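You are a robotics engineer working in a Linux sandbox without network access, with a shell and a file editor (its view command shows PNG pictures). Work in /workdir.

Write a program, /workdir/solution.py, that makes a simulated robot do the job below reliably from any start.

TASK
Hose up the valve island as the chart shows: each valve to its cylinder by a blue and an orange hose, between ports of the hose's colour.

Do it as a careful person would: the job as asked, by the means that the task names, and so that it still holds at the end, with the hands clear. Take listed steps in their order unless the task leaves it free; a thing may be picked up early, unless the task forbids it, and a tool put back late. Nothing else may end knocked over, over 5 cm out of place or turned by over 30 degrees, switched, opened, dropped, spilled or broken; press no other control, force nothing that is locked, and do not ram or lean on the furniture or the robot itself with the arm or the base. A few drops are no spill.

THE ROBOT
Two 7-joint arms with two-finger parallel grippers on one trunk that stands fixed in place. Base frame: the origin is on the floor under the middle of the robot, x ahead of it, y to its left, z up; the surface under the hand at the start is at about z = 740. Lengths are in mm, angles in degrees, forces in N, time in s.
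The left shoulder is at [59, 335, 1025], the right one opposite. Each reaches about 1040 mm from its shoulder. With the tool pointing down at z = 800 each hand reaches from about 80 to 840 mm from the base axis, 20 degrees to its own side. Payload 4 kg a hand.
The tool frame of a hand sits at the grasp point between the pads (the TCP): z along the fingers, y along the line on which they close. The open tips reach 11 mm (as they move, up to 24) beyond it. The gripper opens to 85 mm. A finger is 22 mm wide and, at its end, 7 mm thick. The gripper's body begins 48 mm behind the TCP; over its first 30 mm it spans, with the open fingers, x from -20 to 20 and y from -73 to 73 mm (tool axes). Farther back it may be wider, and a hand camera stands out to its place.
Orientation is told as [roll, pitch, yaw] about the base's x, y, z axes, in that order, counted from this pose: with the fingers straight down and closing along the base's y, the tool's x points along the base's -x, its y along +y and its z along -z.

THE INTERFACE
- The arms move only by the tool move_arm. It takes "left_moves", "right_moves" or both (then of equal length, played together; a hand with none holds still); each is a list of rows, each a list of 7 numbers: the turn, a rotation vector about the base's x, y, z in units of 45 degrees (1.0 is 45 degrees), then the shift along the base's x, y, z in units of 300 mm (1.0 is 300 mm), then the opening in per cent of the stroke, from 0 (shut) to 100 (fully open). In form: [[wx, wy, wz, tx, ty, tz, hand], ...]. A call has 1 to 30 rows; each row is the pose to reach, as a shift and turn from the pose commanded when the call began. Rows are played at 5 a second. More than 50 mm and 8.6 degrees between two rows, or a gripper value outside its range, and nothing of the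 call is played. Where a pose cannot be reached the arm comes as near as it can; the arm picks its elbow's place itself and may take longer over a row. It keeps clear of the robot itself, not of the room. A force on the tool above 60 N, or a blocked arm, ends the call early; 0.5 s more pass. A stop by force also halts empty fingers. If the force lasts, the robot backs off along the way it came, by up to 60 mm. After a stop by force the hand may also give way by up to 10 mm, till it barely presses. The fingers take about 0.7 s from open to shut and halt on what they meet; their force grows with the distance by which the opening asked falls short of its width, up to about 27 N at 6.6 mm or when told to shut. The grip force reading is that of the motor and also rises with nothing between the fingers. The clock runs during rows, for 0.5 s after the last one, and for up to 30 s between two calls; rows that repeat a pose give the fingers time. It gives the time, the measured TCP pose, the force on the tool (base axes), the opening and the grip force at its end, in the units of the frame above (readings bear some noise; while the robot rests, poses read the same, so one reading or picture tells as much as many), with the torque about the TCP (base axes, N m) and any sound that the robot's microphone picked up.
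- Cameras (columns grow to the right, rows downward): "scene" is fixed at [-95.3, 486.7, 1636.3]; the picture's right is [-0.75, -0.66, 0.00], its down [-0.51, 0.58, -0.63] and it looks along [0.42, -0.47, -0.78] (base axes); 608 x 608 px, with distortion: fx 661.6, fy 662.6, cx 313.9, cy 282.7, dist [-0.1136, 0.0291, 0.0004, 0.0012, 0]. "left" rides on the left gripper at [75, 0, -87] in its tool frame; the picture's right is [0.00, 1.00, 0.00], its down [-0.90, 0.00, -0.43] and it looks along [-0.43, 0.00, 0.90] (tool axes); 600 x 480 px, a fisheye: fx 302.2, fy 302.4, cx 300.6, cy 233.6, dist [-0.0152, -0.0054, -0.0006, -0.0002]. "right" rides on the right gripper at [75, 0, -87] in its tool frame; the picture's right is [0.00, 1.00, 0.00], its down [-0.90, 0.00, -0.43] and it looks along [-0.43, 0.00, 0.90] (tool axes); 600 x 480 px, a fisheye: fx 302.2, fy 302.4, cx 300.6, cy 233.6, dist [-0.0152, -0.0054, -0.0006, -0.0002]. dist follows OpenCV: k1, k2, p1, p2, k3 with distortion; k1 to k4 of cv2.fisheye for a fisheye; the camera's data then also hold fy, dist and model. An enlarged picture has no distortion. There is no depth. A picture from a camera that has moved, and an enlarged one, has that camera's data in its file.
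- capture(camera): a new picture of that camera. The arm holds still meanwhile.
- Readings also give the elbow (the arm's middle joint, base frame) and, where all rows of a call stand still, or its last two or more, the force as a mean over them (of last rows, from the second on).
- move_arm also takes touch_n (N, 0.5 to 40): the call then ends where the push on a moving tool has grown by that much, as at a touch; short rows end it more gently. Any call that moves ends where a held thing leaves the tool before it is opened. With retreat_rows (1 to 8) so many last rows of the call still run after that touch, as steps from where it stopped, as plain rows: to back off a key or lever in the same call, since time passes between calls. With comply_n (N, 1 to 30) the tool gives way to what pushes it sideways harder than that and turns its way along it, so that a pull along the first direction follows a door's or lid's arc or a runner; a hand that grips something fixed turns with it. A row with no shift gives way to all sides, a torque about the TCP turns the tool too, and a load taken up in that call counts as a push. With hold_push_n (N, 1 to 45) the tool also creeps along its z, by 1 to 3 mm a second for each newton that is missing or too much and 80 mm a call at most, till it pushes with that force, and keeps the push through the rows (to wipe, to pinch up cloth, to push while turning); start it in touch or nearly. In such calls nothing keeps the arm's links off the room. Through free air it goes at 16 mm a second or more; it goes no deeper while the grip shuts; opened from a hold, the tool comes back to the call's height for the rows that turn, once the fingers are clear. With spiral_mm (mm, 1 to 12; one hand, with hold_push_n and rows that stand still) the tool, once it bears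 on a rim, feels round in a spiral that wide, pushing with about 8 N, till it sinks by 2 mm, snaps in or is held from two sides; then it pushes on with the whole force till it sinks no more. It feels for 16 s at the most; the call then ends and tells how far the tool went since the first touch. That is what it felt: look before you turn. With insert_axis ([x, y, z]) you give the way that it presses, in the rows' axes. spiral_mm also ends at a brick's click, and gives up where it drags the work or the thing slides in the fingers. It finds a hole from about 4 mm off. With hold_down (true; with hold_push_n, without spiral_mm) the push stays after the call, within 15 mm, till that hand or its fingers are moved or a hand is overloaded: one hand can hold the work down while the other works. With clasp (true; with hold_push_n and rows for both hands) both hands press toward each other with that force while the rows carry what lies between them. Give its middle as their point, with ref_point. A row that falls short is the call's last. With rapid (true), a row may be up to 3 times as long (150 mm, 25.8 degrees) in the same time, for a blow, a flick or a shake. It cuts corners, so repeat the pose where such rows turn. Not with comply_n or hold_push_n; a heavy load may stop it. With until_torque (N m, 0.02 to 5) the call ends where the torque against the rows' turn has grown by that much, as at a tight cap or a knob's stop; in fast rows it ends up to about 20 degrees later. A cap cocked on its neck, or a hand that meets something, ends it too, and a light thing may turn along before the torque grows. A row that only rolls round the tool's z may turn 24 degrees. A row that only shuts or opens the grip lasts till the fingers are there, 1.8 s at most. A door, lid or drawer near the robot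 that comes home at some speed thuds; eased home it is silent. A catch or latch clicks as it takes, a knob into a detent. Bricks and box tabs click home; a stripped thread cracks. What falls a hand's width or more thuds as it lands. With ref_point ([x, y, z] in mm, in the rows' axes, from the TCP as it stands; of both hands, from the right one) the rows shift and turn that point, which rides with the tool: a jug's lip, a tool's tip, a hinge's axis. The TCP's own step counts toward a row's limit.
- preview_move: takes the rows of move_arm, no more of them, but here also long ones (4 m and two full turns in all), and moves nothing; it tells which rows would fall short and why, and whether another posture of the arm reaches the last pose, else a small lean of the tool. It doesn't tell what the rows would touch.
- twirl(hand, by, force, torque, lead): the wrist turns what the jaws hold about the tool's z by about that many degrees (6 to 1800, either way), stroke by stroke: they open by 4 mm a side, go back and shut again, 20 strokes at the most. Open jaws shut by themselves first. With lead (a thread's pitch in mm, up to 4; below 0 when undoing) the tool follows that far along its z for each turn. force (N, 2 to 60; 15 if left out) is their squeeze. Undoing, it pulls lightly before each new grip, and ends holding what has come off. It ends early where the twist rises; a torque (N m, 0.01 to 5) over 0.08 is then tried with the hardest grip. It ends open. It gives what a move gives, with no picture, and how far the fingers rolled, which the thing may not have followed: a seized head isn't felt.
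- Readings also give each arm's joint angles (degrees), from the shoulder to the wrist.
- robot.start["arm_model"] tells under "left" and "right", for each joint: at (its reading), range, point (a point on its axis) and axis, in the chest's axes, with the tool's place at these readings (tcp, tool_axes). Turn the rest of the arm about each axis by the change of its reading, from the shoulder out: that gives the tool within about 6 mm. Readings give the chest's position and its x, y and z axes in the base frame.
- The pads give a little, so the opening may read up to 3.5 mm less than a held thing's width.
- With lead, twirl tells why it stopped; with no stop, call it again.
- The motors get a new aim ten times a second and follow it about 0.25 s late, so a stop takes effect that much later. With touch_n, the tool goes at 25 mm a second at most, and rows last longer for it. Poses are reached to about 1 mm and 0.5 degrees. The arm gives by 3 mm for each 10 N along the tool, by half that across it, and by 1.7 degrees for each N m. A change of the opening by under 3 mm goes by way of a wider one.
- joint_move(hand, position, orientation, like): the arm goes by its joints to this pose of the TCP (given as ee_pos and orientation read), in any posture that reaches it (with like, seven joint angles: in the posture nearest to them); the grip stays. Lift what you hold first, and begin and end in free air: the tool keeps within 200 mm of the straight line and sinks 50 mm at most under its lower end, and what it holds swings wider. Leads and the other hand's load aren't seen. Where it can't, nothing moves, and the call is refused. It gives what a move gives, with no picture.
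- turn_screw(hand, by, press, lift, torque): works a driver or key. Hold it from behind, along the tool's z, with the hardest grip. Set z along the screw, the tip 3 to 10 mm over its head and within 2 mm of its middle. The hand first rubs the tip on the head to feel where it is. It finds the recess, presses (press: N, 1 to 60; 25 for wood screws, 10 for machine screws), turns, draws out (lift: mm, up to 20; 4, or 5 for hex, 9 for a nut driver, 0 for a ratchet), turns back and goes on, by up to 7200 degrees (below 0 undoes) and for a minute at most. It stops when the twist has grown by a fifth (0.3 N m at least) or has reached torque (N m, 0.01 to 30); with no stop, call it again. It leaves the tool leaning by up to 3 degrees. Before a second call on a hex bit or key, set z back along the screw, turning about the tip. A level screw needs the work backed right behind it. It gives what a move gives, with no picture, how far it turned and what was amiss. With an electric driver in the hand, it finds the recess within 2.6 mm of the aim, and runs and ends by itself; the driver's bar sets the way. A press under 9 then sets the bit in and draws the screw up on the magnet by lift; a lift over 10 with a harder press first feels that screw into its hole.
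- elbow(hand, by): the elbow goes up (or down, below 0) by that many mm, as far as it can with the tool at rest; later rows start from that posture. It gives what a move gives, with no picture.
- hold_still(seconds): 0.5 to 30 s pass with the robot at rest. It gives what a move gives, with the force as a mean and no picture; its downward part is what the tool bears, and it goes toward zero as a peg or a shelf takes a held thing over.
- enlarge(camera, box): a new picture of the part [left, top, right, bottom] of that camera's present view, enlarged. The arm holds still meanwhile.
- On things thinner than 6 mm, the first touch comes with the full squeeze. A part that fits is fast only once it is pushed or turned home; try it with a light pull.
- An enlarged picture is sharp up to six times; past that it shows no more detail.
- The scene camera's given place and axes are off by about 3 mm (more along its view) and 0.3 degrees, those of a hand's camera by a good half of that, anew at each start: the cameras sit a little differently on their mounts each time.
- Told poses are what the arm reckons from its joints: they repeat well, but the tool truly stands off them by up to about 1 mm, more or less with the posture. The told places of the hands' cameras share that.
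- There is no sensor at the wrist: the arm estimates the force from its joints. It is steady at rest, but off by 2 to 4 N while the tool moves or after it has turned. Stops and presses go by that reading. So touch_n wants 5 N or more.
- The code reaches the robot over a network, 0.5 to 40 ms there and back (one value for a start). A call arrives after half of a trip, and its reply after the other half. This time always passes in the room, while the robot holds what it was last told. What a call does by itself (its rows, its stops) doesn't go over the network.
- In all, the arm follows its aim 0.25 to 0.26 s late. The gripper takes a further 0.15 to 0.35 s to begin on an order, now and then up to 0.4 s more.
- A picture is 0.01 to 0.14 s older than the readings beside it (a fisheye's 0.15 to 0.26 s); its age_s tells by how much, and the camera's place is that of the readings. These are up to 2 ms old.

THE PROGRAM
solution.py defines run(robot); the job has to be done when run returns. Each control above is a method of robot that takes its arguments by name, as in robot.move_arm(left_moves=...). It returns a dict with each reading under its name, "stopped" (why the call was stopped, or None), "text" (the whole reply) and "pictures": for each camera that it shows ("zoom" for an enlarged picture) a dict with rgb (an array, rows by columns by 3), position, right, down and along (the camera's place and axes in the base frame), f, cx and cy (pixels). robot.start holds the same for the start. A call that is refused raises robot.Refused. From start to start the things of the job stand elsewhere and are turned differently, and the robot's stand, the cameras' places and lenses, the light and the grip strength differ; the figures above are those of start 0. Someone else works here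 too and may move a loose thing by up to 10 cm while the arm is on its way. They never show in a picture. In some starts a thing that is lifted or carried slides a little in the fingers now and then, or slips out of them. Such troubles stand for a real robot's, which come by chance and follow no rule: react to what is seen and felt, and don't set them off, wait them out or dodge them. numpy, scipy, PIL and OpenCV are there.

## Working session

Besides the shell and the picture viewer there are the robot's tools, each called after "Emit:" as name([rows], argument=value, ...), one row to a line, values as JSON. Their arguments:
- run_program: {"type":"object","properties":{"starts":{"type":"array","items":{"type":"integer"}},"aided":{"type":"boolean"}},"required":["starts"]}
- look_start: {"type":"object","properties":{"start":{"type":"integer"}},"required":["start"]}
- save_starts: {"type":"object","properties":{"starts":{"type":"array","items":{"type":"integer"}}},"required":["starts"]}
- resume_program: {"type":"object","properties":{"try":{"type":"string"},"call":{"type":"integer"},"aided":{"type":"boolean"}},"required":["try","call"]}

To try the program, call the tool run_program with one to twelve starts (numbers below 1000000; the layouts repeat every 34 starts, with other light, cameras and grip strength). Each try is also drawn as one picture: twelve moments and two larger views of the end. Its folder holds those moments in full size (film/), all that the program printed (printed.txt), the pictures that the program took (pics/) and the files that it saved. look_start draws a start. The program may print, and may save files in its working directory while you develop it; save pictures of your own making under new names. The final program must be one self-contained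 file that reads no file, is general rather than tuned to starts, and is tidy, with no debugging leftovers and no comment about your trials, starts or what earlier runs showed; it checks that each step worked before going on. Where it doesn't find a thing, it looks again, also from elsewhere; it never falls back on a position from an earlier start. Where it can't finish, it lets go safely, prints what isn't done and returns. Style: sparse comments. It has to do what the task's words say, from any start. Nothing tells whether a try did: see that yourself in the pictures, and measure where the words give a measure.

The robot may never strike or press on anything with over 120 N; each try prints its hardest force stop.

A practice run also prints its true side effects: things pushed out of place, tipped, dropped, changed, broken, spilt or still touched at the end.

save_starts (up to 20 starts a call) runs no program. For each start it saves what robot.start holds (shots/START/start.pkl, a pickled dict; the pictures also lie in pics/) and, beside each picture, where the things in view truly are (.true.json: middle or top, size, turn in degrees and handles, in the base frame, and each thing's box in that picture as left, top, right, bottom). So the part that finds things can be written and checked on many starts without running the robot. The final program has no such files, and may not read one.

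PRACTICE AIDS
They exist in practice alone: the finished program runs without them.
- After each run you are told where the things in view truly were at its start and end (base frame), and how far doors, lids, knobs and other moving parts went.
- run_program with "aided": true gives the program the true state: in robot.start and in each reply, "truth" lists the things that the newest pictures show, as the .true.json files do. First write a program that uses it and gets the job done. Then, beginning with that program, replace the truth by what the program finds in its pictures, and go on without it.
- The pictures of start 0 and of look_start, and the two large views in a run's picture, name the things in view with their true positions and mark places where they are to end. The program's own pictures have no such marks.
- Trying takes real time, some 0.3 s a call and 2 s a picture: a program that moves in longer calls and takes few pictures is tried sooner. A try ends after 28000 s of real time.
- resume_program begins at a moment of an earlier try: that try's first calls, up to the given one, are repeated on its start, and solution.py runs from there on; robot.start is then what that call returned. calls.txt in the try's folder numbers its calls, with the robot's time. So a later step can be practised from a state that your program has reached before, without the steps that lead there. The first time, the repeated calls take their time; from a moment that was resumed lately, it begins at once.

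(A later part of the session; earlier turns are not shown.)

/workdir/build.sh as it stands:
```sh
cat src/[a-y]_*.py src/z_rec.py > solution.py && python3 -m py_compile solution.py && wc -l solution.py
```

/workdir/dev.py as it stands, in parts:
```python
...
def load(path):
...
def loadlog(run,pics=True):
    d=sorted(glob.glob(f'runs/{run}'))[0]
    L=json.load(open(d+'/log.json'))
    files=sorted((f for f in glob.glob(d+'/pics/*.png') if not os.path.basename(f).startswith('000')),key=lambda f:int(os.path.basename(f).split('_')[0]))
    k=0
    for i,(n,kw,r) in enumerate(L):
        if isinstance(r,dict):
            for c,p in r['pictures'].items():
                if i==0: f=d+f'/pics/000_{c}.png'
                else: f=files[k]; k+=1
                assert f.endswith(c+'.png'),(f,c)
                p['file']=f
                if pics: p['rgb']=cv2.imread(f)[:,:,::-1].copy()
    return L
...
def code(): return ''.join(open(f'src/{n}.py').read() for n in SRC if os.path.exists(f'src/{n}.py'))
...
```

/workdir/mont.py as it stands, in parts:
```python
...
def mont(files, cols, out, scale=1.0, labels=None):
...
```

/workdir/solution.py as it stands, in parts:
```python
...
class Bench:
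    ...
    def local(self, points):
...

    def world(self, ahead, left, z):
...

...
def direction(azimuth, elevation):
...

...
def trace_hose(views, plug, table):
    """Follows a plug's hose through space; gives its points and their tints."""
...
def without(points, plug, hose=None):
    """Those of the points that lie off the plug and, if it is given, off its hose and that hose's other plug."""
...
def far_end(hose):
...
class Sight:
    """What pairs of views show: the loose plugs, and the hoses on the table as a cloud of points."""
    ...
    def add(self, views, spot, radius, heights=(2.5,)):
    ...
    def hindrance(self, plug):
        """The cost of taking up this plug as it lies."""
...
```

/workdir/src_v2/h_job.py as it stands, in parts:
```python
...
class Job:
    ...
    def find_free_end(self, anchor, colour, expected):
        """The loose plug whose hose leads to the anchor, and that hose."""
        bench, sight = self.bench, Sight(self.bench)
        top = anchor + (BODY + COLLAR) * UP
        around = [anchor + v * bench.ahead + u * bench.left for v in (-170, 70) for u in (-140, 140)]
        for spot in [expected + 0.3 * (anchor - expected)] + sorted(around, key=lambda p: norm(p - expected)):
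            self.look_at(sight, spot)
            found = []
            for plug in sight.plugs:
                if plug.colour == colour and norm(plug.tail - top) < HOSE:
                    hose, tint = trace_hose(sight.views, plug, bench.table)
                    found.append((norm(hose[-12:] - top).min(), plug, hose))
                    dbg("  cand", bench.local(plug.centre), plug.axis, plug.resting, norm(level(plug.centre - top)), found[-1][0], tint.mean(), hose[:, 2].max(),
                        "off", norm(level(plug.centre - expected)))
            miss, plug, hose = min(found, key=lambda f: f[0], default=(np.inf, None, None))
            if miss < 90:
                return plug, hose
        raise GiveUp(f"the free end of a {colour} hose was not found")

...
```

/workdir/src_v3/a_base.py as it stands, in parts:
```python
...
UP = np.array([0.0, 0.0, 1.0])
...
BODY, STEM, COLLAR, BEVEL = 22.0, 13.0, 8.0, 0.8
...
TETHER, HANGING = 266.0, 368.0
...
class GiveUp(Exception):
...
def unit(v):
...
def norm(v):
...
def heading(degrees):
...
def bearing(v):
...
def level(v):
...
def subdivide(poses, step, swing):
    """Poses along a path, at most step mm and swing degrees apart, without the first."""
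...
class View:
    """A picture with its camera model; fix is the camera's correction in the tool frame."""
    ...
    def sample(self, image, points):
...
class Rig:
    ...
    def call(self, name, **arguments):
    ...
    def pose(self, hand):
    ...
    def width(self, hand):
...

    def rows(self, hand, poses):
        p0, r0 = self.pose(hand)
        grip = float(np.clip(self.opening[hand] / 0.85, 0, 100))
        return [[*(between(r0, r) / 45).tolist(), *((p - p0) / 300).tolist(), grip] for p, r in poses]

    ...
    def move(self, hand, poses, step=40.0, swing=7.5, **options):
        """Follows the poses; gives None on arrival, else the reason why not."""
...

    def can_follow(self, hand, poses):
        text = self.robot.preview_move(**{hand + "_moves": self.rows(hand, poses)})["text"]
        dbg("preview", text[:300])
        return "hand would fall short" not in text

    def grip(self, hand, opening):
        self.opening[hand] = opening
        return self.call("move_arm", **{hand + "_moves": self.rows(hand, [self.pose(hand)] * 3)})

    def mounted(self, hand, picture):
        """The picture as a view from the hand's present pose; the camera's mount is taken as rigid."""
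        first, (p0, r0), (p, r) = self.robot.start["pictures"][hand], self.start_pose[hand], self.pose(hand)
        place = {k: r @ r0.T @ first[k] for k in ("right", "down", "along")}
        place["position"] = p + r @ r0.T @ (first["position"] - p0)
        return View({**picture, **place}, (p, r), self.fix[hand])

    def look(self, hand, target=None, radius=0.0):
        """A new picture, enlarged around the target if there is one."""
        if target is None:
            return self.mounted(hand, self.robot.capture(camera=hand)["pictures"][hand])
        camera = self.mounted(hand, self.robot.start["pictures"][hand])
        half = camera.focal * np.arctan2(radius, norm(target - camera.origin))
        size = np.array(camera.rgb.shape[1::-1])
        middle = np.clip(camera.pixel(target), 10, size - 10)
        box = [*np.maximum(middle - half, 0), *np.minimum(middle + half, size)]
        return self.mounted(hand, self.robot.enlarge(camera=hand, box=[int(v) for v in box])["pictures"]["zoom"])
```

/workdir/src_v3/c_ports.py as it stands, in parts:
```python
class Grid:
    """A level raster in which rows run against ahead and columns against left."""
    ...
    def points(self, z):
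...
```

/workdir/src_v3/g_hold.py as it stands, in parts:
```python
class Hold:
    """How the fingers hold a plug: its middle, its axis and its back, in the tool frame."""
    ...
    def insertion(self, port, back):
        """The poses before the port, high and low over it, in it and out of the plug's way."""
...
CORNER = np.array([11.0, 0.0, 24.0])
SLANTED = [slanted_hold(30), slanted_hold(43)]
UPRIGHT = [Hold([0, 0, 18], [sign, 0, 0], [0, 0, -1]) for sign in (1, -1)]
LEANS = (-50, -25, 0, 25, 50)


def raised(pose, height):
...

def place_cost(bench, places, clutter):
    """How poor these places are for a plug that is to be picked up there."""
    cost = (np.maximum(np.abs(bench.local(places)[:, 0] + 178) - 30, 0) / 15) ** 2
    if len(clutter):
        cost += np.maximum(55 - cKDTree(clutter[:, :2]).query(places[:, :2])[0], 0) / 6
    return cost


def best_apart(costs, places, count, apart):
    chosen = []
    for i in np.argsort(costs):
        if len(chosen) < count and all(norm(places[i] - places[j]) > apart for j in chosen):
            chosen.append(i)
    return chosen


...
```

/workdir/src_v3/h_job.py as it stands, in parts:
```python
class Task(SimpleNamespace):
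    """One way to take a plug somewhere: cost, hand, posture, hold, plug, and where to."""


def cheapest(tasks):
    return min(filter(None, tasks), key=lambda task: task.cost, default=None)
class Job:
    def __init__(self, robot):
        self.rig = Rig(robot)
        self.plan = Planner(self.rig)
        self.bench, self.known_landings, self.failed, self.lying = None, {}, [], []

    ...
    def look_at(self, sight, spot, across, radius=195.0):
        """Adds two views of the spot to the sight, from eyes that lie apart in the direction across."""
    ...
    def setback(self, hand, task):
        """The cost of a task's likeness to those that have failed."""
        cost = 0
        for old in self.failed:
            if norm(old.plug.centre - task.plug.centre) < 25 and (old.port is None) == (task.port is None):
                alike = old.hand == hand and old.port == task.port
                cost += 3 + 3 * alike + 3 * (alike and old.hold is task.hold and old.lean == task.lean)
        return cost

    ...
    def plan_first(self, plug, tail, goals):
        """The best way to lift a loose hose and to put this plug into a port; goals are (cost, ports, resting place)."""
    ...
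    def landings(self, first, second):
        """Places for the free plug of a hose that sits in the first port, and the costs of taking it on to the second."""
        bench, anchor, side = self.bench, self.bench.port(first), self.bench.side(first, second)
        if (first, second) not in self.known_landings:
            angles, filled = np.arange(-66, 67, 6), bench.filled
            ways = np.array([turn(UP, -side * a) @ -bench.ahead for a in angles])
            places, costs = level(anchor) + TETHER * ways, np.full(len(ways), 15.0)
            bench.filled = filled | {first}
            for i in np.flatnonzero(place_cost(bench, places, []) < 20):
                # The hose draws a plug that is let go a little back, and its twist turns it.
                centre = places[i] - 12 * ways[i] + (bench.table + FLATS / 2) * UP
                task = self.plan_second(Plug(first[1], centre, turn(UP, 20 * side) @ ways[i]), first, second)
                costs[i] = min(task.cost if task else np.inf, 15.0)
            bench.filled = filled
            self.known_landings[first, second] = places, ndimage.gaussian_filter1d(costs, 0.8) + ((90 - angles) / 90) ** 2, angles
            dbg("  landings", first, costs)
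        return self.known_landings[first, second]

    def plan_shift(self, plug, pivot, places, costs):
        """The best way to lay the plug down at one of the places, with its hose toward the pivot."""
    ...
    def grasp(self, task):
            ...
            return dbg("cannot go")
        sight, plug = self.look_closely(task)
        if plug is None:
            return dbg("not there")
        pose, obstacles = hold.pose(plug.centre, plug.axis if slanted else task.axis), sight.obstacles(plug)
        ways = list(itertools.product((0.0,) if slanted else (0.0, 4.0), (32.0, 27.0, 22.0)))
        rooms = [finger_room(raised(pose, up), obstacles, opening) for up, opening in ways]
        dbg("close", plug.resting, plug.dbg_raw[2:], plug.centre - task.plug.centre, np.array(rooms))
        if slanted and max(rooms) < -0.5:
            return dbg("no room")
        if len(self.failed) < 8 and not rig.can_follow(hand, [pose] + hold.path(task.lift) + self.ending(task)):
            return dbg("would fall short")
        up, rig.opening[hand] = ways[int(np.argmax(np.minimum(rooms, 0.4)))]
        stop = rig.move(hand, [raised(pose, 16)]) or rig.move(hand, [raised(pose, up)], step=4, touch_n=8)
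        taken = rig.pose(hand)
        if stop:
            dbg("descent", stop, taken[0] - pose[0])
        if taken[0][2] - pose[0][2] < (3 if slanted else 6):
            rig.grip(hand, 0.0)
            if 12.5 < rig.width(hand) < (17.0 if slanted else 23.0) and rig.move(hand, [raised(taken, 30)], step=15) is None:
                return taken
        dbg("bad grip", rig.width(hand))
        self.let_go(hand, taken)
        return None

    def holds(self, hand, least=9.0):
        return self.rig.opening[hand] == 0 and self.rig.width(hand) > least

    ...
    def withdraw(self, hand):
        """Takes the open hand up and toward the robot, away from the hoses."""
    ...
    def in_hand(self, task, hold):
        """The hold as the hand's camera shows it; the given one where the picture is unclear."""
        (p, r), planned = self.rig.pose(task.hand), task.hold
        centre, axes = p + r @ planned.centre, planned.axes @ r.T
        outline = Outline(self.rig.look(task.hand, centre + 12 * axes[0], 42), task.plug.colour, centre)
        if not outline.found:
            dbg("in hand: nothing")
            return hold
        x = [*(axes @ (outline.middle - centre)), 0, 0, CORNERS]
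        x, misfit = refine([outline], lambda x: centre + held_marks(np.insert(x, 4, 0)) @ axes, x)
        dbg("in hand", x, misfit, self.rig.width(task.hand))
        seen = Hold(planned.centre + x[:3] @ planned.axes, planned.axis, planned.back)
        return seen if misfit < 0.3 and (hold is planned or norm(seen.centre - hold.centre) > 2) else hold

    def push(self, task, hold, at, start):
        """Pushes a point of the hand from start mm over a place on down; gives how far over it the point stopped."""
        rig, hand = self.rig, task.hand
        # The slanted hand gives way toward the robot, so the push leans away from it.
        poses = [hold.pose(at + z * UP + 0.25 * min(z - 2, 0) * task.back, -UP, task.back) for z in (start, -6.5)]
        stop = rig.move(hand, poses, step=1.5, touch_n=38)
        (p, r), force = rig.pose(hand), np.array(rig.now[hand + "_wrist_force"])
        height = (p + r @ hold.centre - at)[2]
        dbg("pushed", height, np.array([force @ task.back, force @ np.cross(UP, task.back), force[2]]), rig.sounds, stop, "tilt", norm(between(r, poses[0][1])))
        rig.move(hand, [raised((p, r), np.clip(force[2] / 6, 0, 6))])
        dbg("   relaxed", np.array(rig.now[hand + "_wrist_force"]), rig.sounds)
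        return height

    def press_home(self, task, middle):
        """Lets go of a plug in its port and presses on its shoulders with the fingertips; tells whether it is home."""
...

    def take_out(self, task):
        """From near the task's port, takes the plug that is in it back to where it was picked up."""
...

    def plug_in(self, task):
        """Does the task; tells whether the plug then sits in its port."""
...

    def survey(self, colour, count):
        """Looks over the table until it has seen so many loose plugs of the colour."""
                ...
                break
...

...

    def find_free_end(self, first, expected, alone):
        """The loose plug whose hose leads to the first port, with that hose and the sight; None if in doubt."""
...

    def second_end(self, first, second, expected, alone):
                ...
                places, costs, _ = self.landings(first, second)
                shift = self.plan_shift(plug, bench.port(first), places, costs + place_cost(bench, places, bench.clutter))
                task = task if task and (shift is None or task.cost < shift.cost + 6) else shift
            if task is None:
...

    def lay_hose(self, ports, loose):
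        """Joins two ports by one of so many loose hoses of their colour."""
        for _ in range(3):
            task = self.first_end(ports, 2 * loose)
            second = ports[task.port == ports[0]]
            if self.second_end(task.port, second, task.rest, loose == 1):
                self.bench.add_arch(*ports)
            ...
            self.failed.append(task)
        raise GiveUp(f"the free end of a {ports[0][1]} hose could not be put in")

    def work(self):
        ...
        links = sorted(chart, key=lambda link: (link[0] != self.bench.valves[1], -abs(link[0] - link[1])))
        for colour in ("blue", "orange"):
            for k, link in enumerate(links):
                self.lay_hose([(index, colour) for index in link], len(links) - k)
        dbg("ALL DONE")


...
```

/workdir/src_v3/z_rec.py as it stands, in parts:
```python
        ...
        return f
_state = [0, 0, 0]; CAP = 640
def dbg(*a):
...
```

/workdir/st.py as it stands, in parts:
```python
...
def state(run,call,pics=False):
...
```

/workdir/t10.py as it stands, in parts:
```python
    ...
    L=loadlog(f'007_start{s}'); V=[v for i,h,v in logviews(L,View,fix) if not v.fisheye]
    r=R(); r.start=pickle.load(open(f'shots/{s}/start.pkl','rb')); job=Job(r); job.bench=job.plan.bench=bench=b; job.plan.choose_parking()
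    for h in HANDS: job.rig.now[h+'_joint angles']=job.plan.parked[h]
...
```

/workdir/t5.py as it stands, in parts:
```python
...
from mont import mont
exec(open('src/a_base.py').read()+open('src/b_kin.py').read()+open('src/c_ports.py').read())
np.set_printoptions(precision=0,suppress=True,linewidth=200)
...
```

View /workdir/tmp/a.png

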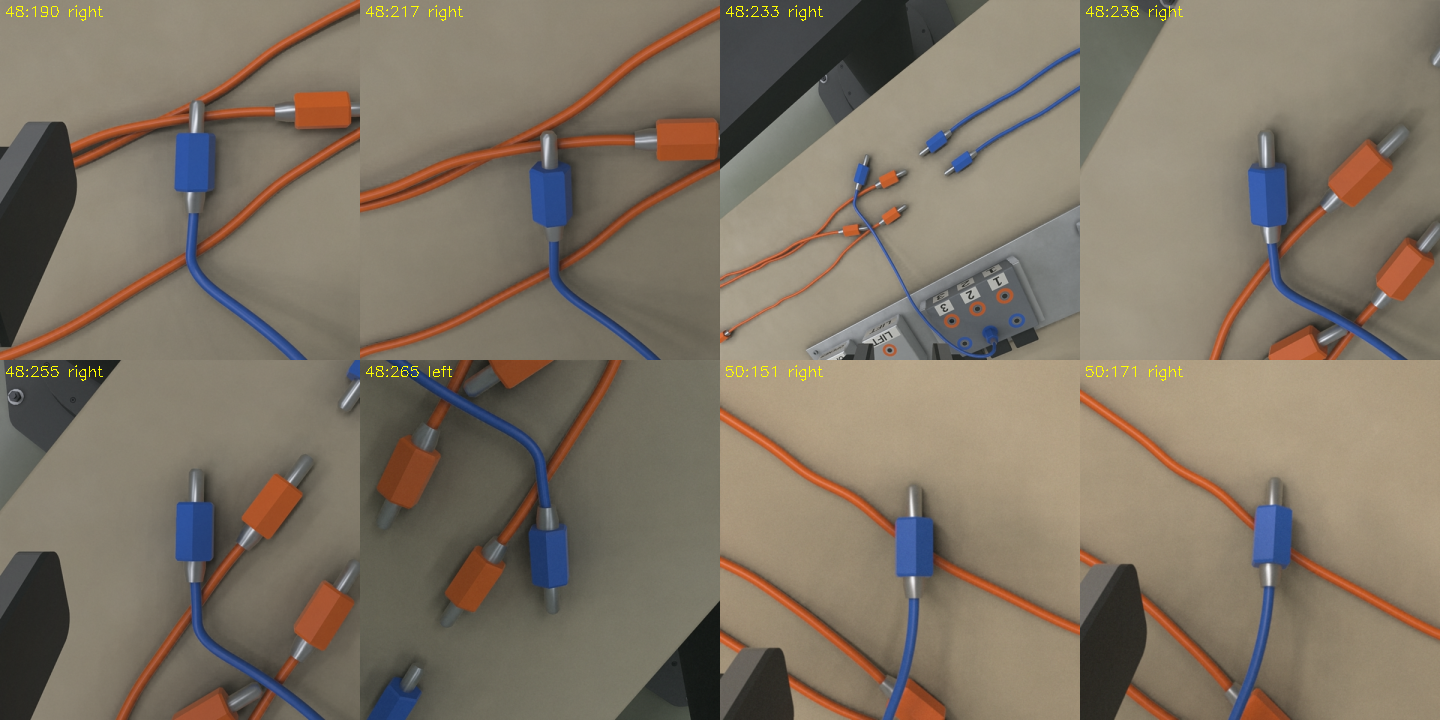

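```bash
cd /workdir; grep -l "pop" runs/01[45]_start*/log.json; cat > t32.py <<'E'
from dev import *; exec(code())
from mont import mont
ims=[]
for s in (0,7,11,14,16,22):
    S=pickle.load(open(f'shots/{s}/start.pkl','rb'))
    v=View(S['pictures']['scene']); g=Grid(np.zeros(3),heading(0),(100,1100),(-1000,800),2.6)
    im=np.ascontiguousarray(v.sample(v.rgb,g.points(740))[...,::-1])
    for y in range(-900,800,100): cv2.putText(im,str(y//100),(int((800-y)/2.6)-5,375),0,.4,(0,255,255)); cv2.line(im,(int((800-y)/2.6),378),(int((800-y)/2.6),384),(0,255,255))
    for x in range(200,1100,100): cv2.putText(im,str(x//100),(2,int((1100-x)/2.6)+4),0,.4,(0,255,255))
    ims.append(im)
mont(ims,2,'tmp/a.png',1)
E
python3 t32.py
```

```text
runs/014_start34/log.json
runs/014_start35/log.json
runs/014_start36/log.json
runs/014_start37/log.json
runs/014_start38/log.json
runs/014_start39/log.json
runs/014_start40/log.json
runs/014_start41/log.json
runs/014_start43/log.json
runs/014_start45/log.json
runs/015_start48/log.json
```

View /workdir/tmp/a.png

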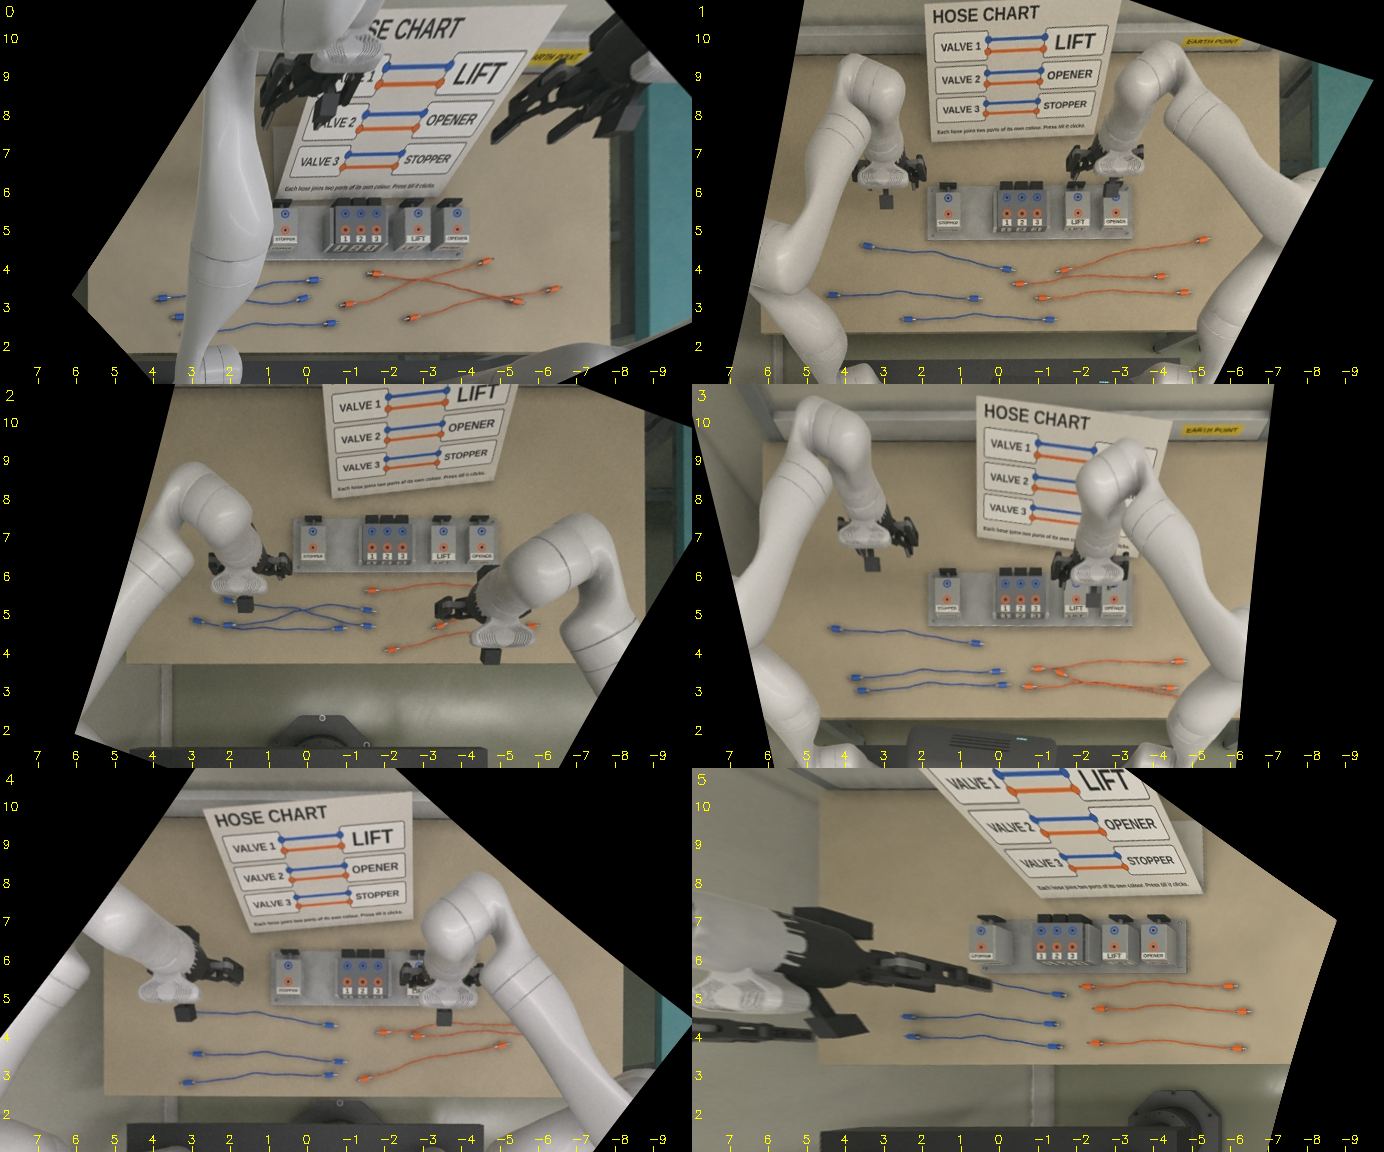

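```bash
cd /workdir; python3 - <<'E'
import re
def sub(f,a,b):
    s=open(f).read(); assert s.count(a)==1,(f,a,s.count(a)); open(f,'w').write(s.replace(a,b))
def between(f,a,b,new):
    s=open(f).read(); i=s.index(a); j=s.index(b,i); open(f,'w').write(s[:i]+new+s[j:])
A='src/a_base.py'; H='src/h_job.py'; G='src/g_hold.py'
between(A,'    def can_follow','    def grip(','''    def can_follow(self, hand, poses):
        rows = np.array(self.rows(hand, subdivide([self.pose(hand)] + poses, 1000.0, 40.0)[:30]))
        for before, row in zip(rows[:, :3], rows[1:, :3]):
            row[:] = min(row, row - 8 * unit(row), key=lambda w: norm(w - before))
        text = self.robot.preview_move(**{hand + "_moves": rows.tolist()})["text"]
        dbg("preview", text[:300])
        return "hand would fall short" not in text

    def nudge(self, hand, step):
        """Turns and shifts the hand's aim, from which a hand under load stands off."""
        row = [*(step[:3] / 45).tolist(), *(step[3:] / 300).tolist(), self.opening[hand] / 0.85]
        return self.call("move_arm", **{hand + "_moves": [row] * 3})["stopped"]

    def bear_down(self, hand, upright, unloaded, limit):
        """Pushes down step by step, giving way sideways, until something snaps or the force passes the limit."""
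        (p0, r0), aim = self.pose(hand), np.zeros(6)
        for _ in range(14):
            force = self.force(hand) - unloaded
            if "snap" in self.sounds or force[2] > limit or norm(aim[3:]) > 42:
                break
            step = np.concatenate([0.7 * between(self.pose(hand)[1], upright), 0.3 * level(force) - 3 * UP])
            aim += step
            if self.nudge(hand, step):
                (p0, r0), aim = self.pose(hand), np.zeros(6)
        p, r = self.pose(hand)
        dbg("bore down", _, p - p0, force, self.width(hand), self.sounds)
        relief = np.concatenate([between(r0, r), p - p0]) - aim
        for _ in range(2):
            self.nudge(hand, relief / 2)

''')
sub(A,'''    def rows(self, hand, poses):''','''    def force(self, hand):
        return np.array(self.now[hand + "_wrist_force"], float)

    def rows(self, hand, poses):''')
between(H,'    def push(self','    def take_out','''    def press_home(self, task, middle, unloaded):
        """Lets go of a plug that is in its port and presses on its shoulders with the fingertips."""
        rig, hand = self.rig, task.hand
        tips, top = Hold(CORNER, task.hold.axis, task.hold.back), level(middle) + (self.bench.top + BODY) * UP - task.back
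        over = tips.pose(top + 9 * UP, -UP, task.back)
        rig.grip(hand, 27.0)
        rig.move(hand, [over], step=10)
        rig.grip(hand, 9.5)
        rig.bear_down(hand, over[1], unloaded, 24.0)
        dbg("thumb at", rig.pose(hand)[0] - over[0] + 9 * UP)
        rig.move(hand, [raised(rig.pose(hand), 6)])

    def seat(self, task, hold):
        """From over the task's port, puts the held plug in and lets go of it; tells whether it snapped in."""
        rig, hand, port = self.rig, task.hand, self.bench.port(task.port)
        rig.sounds = ""

        def middle():
            return rig.pose(hand)[0] + rig.pose(hand)[1] @ hold.centre

        def entered():
            return middle()[2] - port[2] - BODY / 2 < STEM - 4.5

        for spiral in (5, 8):
            hold = self.in_hand(task, hold)
            _, high, low, seated, away = hold.insertion(port, task.back)
            if rig.move(hand, [high, low], step=8, touch_n=12) is None:
                unloaded = rig.force(hand)
                stop = rig.move(hand, [raised(seated, 2)], step=3, touch_n=7)
                dbg("touch", rig.pose(hand)[0] - seated[0], rig.force(hand) - unloaded, str(stop)[25:60])
                if self.holds(hand) and not entered():
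                    rig.call("move_arm", **{hand + "_moves": rig.rows(hand, [rig.pose(hand)] * 5)},
                             hold_push_n=9, spiral_mm=spiral, insert_axis=[0, 0, -1])
                    dbg("felt", (rig.pose(hand)[0] - seated[0]) @ np.array([task.back, np.cross(UP, task.back), UP]).T, rig.sounds, rig.width(hand))
                if entered():
                    break
            if not self.holds(hand):
                return False
            rig.move(hand, [raised(rig.pose(hand), high[0][2] - rig.pose(hand)[0][2])], step=8)
        else:
            return False
        if self.holds(hand):
            rig.bear_down(hand, seated[1], unloaded, 18.0)
            dbg("seated at", hold.axes @ ((port - rig.pose(hand)[0]) @ rig.pose(hand)[1] - task.hold.centre))
        if "snap" not in rig.sounds:
            self.press_home(task, port, unloaded)
        if "snap" not in rig.sounds:
            return False
        self.bench.filled.add(task.port)
        rig.grip(hand, 27.0)
        rig.move(hand, [raised(away, rig.pose(hand)[0][2] - seated[0][2])], step=15)
        self.withdraw(hand)
        return True

''')
sub(H,'''        seen = Hold(planned.centre + x[:3] @ planned.axes, planned.axis, planned.back)
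''','''        # The camera looks along the plug's back, so that it tells little about a shift in that direction.
        seen = Hold(planned.centre + [x[0], x[1], 0.4 * (x[2] - 2)] @ planned.axes, planned.axis, planned.back)
''')
sub(H,'''        if slanted and max(rooms) < -0.5:
            return dbg("no room")''','''        if slanted and max(rooms) < -0.5:
            task.cramped = True
            return dbg("no room")''')
sub(H,'''    """One way to take a plug somewhere: cost, hand, posture, hold, plug, and where to."""
''','''    """One way to take a plug somewhere: cost, hand, posture, hold, plug, and where to."""

    cramped = False
''')
sub(H,"cost += 3 + 3 * alike +","cost += 3 + 8 * old.cramped + 3 * alike +")
sub(H,"if 12.5 < rig.width(hand) < (17.0 if slanted else 23.0) and","if abs(rig.width(hand) - 15) < (2.5 if slanted else 7.5) and")
sub(H,"def holds(self, hand, least=9.0):","def holds(self, hand, least=7.5):")
between(H,'    def survey(','    def find_free_end','''    def survey(self, colour):
        """Looks over the table until it has seen the plugs of all loose hoses, or at least those of the colour."""
        sight, side = Sight(self.bench), 1 if colour == "blue" else -1
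        spots = [(-125, 450), (-125, 150), (-125, -150), (-125, -450), (130, 400), (130, 0), (130, -400)]
        for k, (ahead, left) in enumerate(spots):
            self.look_at(sight, self.bench.world(ahead, left * side - 20, 0), self.bench.ahead)
            missing = {c: 2 * n - sum(p.colour == c for p in sight.plugs) for c, n in self.loose.items()}
            if k >= 1 and max(missing.values()) <= 0 or k >= 3 and missing[colour] <= 0:
                break
        return sight

    def plan_draw(self, sight, spot, own):
        """The best way to draw a hose that lies near the spot away by its far plug; own is the hose to leave."""
        bench, tasks = self.bench, []
        for plug in sight.plugs:
            if not plug.resting or not 190 < norm(level(plug.centre - spot)) < 410 or norm(own - plug.centre).min() < 25:
                continue
            hose = trace_hose(sight.views, plug, bench.table)[0]
            gap = norm(level(np.vstack([hose, far_end(hose)]) - spot)).min()
            ahead, left, _ = bench.local(plug.centre)
            goal = np.clip(bench.local(spot)[1] + np.sign(left) * (HANGING + 90), -600, 600)
            if gap < ROOM + 8 and abs(goal) > abs(left) + 40:
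                places = np.array([bench.world(v, goal, 0) for v in range(-230, -30, 20)])
                costs = crowding(places, without(bench.clutter, plug, hose)) + np.abs(bench.local(places)[:, 0] - ahead) / 30
                tasks.append(self.plan_shift(plug, spot, places, costs + gap / 10))
        return cheapest(tasks)

    def first_end(self, ports):
        """Puts one plug of a loose hose into one of the two ports; gives the task that did."""
        bench, colour, draws = self.bench, ports[0][1], 0
        for _ in range(12):
            sight, options = self.survey(colour), []
            self.lying = [p for p in sight.plugs if p.colour == colour]
            for plug in self.lying:
                hose, goals = trace_hose(sight.views, plug, bench.table)[0], []
                for order in (ports, ports[::-1]):
                    places, costs, angles = self.landings(*order)
                    costs = costs + crowding(places, without(bench.clutter, plug, hose)) + 50 * (angles < 10)
                    goals += [(sight.hindrance(plug) + costs[i], order, places[i]) for i in best_apart(costs, places, 2, 50)]
                options.append((min(goal[0] for goal in goals), plug, hose, goals))
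            if not options:
                raise GiveUp(f"no loose {colour} hose was found")
            task = None
            for least, plug, hose, goals in sorted(options, key=lambda option: option[0]):
                if task is None or task.cost > least + 3:
                    new = self.plan_first(plug, far_end(hose), goals)
                    dbg("  cand", bench.local(plug.centre), least, new and new.cost)
                    task = cheapest([task, new])
            if task and task.cost < 30:
                hose = next(option[2] for option in options if option[1] is task.plug)
                others = without(bench.clutter, task.plug, hose)
                room = clearance(task.rest, others)
                dbg("LEAD", task.hand, task.port, bench.local(task.plug.centre), "rest", bench.local(task.rest), "room", room, "back", bearing(task.back), task.cost, SLANTED.index(task.hold))
                draw = draws < 3 and room < ROOM and self.plan_draw(sight, task.rest, hose)
                if draw:
                    draws += 1
                    self.shift(draw)
                elif self.plug_in(task):
                    bench.clutter = others
                    return task
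            else:
                places = np.array([bench.world(v, u, 0) for v in (-150, -190) for u in range(-480, 481, 30)])
                task = cheapest(self.plan_shift(plug, hose[len(hose) // 2], places,
                                                crowding(places, without(bench.clutter, plug, hose)))
                                for _, plug, hose, _ in options)
                if task is None:
                    raise GiveUp(f"no loose {colour} hose lies within reach")
                self.shift(task)
        raise GiveUp(f"no {colour} plug could be put in")

''')
sub(H,'''            for i in np.flatnonzero(place_cost(bench, places, []) < 20):''','''            offside = (np.maximum(np.abs(bench.local(places)[:, 0] + 178) - 30, 0) / 15) ** 2
            for i in np.flatnonzero(offside < 20):''')
sub(H,"ndimage.gaussian_filter1d(costs, 0.8) + ((90 - angles) / 90) ** 2, angles","ndimage.gaussian_filter1d(costs, 0.8) + offside + ((90 - angles) / 90) ** 2, angles")
sub(H,'''                shift = self.plan_shift(plug, bench.port(first), places, costs + place_cost(bench, places, bench.clutter))
''','''                anchor = level(bench.port(first))
                places = np.vstack([anchor + (places - anchor) * k for k in (1.0, 0.93, 0.86)])
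                costs = np.concatenate([costs, costs + 1, costs + 3]) + 2 * crowding(places, bench.clutter, 42)
                shift = self.plan_shift(plug, anchor, places, costs + 50 * (bench.local(places)[:, 0] > -110))
''')
sub(H,"def lay_hose(self, ports, loose):\n        \"\"\"Joins two ports by one of so many loose hoses of their colour.\"\"\"","def lay_hose(self, ports):\n        \"\"\"Joins two ports by a loose hose of their colour.\"\"\"\n        colour = ports[0][1]")
sub(H,"task = self.first_end(ports, 2 * loose)","task = self.first_end(ports)")
sub(H,"task.rest, loose == 1):","task.rest, self.loose[colour] == 1):\n                self.loose[colour] -= 1")
sub(H,"of a {ports[0][1]} hose","of a {colour} hose")
sub(H,'''        for colour in ("blue", "orange"):
            for k, link in enumerate(links):
                self.lay_hose([(index, colour) for index in link], len(links) - k)
''','''        self.loose = {"blue": len(links), "orange": len(links)}
        for colour in ("blue", "orange"):
            for link in links:
                self.lay_hose([(index, colour) for index in link])
''')
sub(H,"self.bench, self.known_landings, self.failed, self.lying = None, {}, [], []","self.bench, self.known_landings, self.failed, self.lying, self.loose = None, {}, [], [], {}")
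between(G,'def place_cost','def best_apart','''def clearance(places, clutter):
    return cKDTree(clutter[:, :2]).query(places[..., :2])[0]


def crowding(places, clutter, wanted=55.0):
    """How poor these places are for a plug that is to be picked up there."""
    return np.maximum(wanted - clearance(places, clutter), 0) / 6


''')
sub(G,"LEANS = (-50, -25, 0, 25, 50)\n","LEANS = (-50, -25, 0, 25, 50)\nROOM = 34.0\n")
sub('src/z_rec.py','CAP = 640','CAP = 2200')
E
grep -n "place_cost" src/*.py; sh build.sh; python3 -c "
from scipy.spatial import cKDTree; import numpy as np
print(cKDTree(np.zeros((0,2))).query(np.ones(2)), cKDTree(np.zeros((0,2))).query(np.ones((3,2))))"; python3 -m pyflakes solution.py 2>&1 | head; grep -h -B3 -E "TRAIL|SHIFT" runs/015_start*/dbg.txt | grep cand | awk '{ if ($NF<3) print $(NF-2) }' | tr '\n' ' '
```

```text
1660 solution.py
(inf, 0) (array([inf, inf, inf]), array([0, 0, 0]))
python3.13: No module named pyflakes
44.39 0.91 6.88 2.27 7.39 17.13 5.31 22.34 5.24 19.11 3.94 10.59 48.08 25.44 0.31 0.56 0.91 3.18 51.49 0.29 6.57 3.72 7.5 25.73 0.89 1.09 0.56 3.31 23.18 22.74 
```

```bash
cd /workdir; sed -i 's/norm(own - plug.centre).min() < 25/norm(own - plug.centre).min() < 30/' src/h_job.py; sh build.sh; cat > t33.py <<'E'
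from st import *
np.set_printoptions(precision=1,suppress=True,linewidth=200)
run,call=sys.argv[1],int(sys.argv[2])
job,L,V=state(run,call); b=job.bench
idx=[i for i in V if i<=call and not V[i].fisheye][-8:]
sight=Sight(b)
for k,(i,j) in enumerate(zip(idx[::2],idx[1::2])):
    sight.add([V[i],V[j]],b.world(-115,(430,145,-145,-430)[k]-40,b.table),190)
for p in sight.plugs: print(p.colour,b.local(p.centre),p.axis)
own=trace_hose(sight.views,sight.plugs[0],b.table)[0]
t0=time.time(); spot=b.world(-157.7,-178,0); print(clearance(spot,b.clutter))
t=job.plan_draw(sight,spot,own); print(time.time()-t0, t and (t.hand,b.local(t.plug.centre),b.local(t.rest),t.cost))
E
python3 t33.py 015_start48 36;python3 t33.py 015_start50 36; python3 t33.py 015_start52 38
```

```text
1660 solution.py
calibration 0.04050024344849251 [0.2 0.4 0.2] [3 4 6 8 8 8 8 8 7 8 4 6]
blue [-56.  478.6 747.1] [0.1 1.  0. ]
blue [-183.2  426.6  747.1] [-0.  1. -0.]
blue [-216.8  410.4  747.1] [-0.  1.  0.]
blue [-201.5   46.3  747.1] [ 0. -1. -0.]
blue [-94.  116.1 747.1] [-0.1 -1.   0. ]
blue [-166.9   62.3  747.1] [ 0. -1. -0.]
orange [-205.8  -21.6  747.1] [0. 1. 0.]
orange [-171.3 -103.   747.1] [0.4 0.9 0. ]
orange [-160.2  -44.9  747.1] [-0.1  1.   0. ]
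orange [-140.5 -408.3  747.1] [ 0.1 -1.  -0. ]
orange [-209.3 -385.   747.1] [-0. -1. -0.]
orange [-237.4 -460.8  747.1] [-0.1 -1.  -0. ]
13.700000000000001
8.664248704910278 ('right', array([-140.5, -408.3,  747.1]), array([-150., -600.,    0.]), np.float64(3.5500228005911882))
calibration 0.049534137758430526 [0.1 0.1 0.1] [4 5 8 8 8 8 8 8 7 8 2 6]
blue [-64.7 451.6 747. ] [0.1 1.  0. ]
blue [-175.8  427.7  747. ] [0.1 1.  0. ]
blue [-251.1  452.8  747. ] [-0.1  1.   0. ]
blue [-227.5   87.9  747. ] [ 0.1 -1.  -0. ]
blue [-193.2   62.8  747. ] [-0.1 -1.  -0. ]
blue [-99.4  87.8 747. ] [-0.1 -1.  -0. ]
orange [-236.6   -3.8  747. ] [-0.2  1.   0. ]
orange [-117.8  -51.2  747. ] [-0.1  1.   0. ]
orange [-127.3 -139.9  747. ] [-0.  1. -0.]
orange [-124.7 -504.1  747. ] [ 0. -1. -0.]
orange [ -94.8 -414.3  747. ] [ 0.1 -1.   0. ]
orange [-149.9 -356.2  747. ] [ 0.2 -1.   0. ]
20.39828424157283
6.764867305755615 ('right', array([-124.7, -504.1,  747. ]), array([-130., -600.,    0.]), np.float64(4.027142305357873))
calibration 0.053579367546116405 [0.3 0.3 0.4] [5 5 8 8 8 8 8 8 8 8 6 5]
blue [-44.6 380.2 747. ] [ 0.3  1.  -0. ]
blue [-139.3  391.9  747. ] [-0.1  1.   0. ]
blue [-261.   439.4  747. ] [-0.  1.  0.]
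blue [-250.5   74.7  747. ] [ 0. -1. -0.]
blue [-89.3  32.4 747. ] [-0.1 -1.  -0. ]
blue [-151.8   32.9  747. ] [-0.2 -1.   0. ]
orange [-109.8  -36.7  747. ] [-0.1  1.   0. ]
orange [-179.4  -54.8  747. ] [-0.1  1.   0. ]
orange [-128.1 -153.   747. ] [-0.  1.  0.]
orange [ -78.5 -399.4  747. ] [ 0.1 -1.   0. ]
orange [-147.  -417.4  747. ] [ 0.1 -1.  -0. ]
orange [-115.6 -517.3  747. ] [ 0. -1. -0.]
0.3000000000000627
8.530181646347046 ('right', array([-147. , -417.4,  747. ]), array([-150., -600.,    0.]), np.float64(1.8880367043609332))
```

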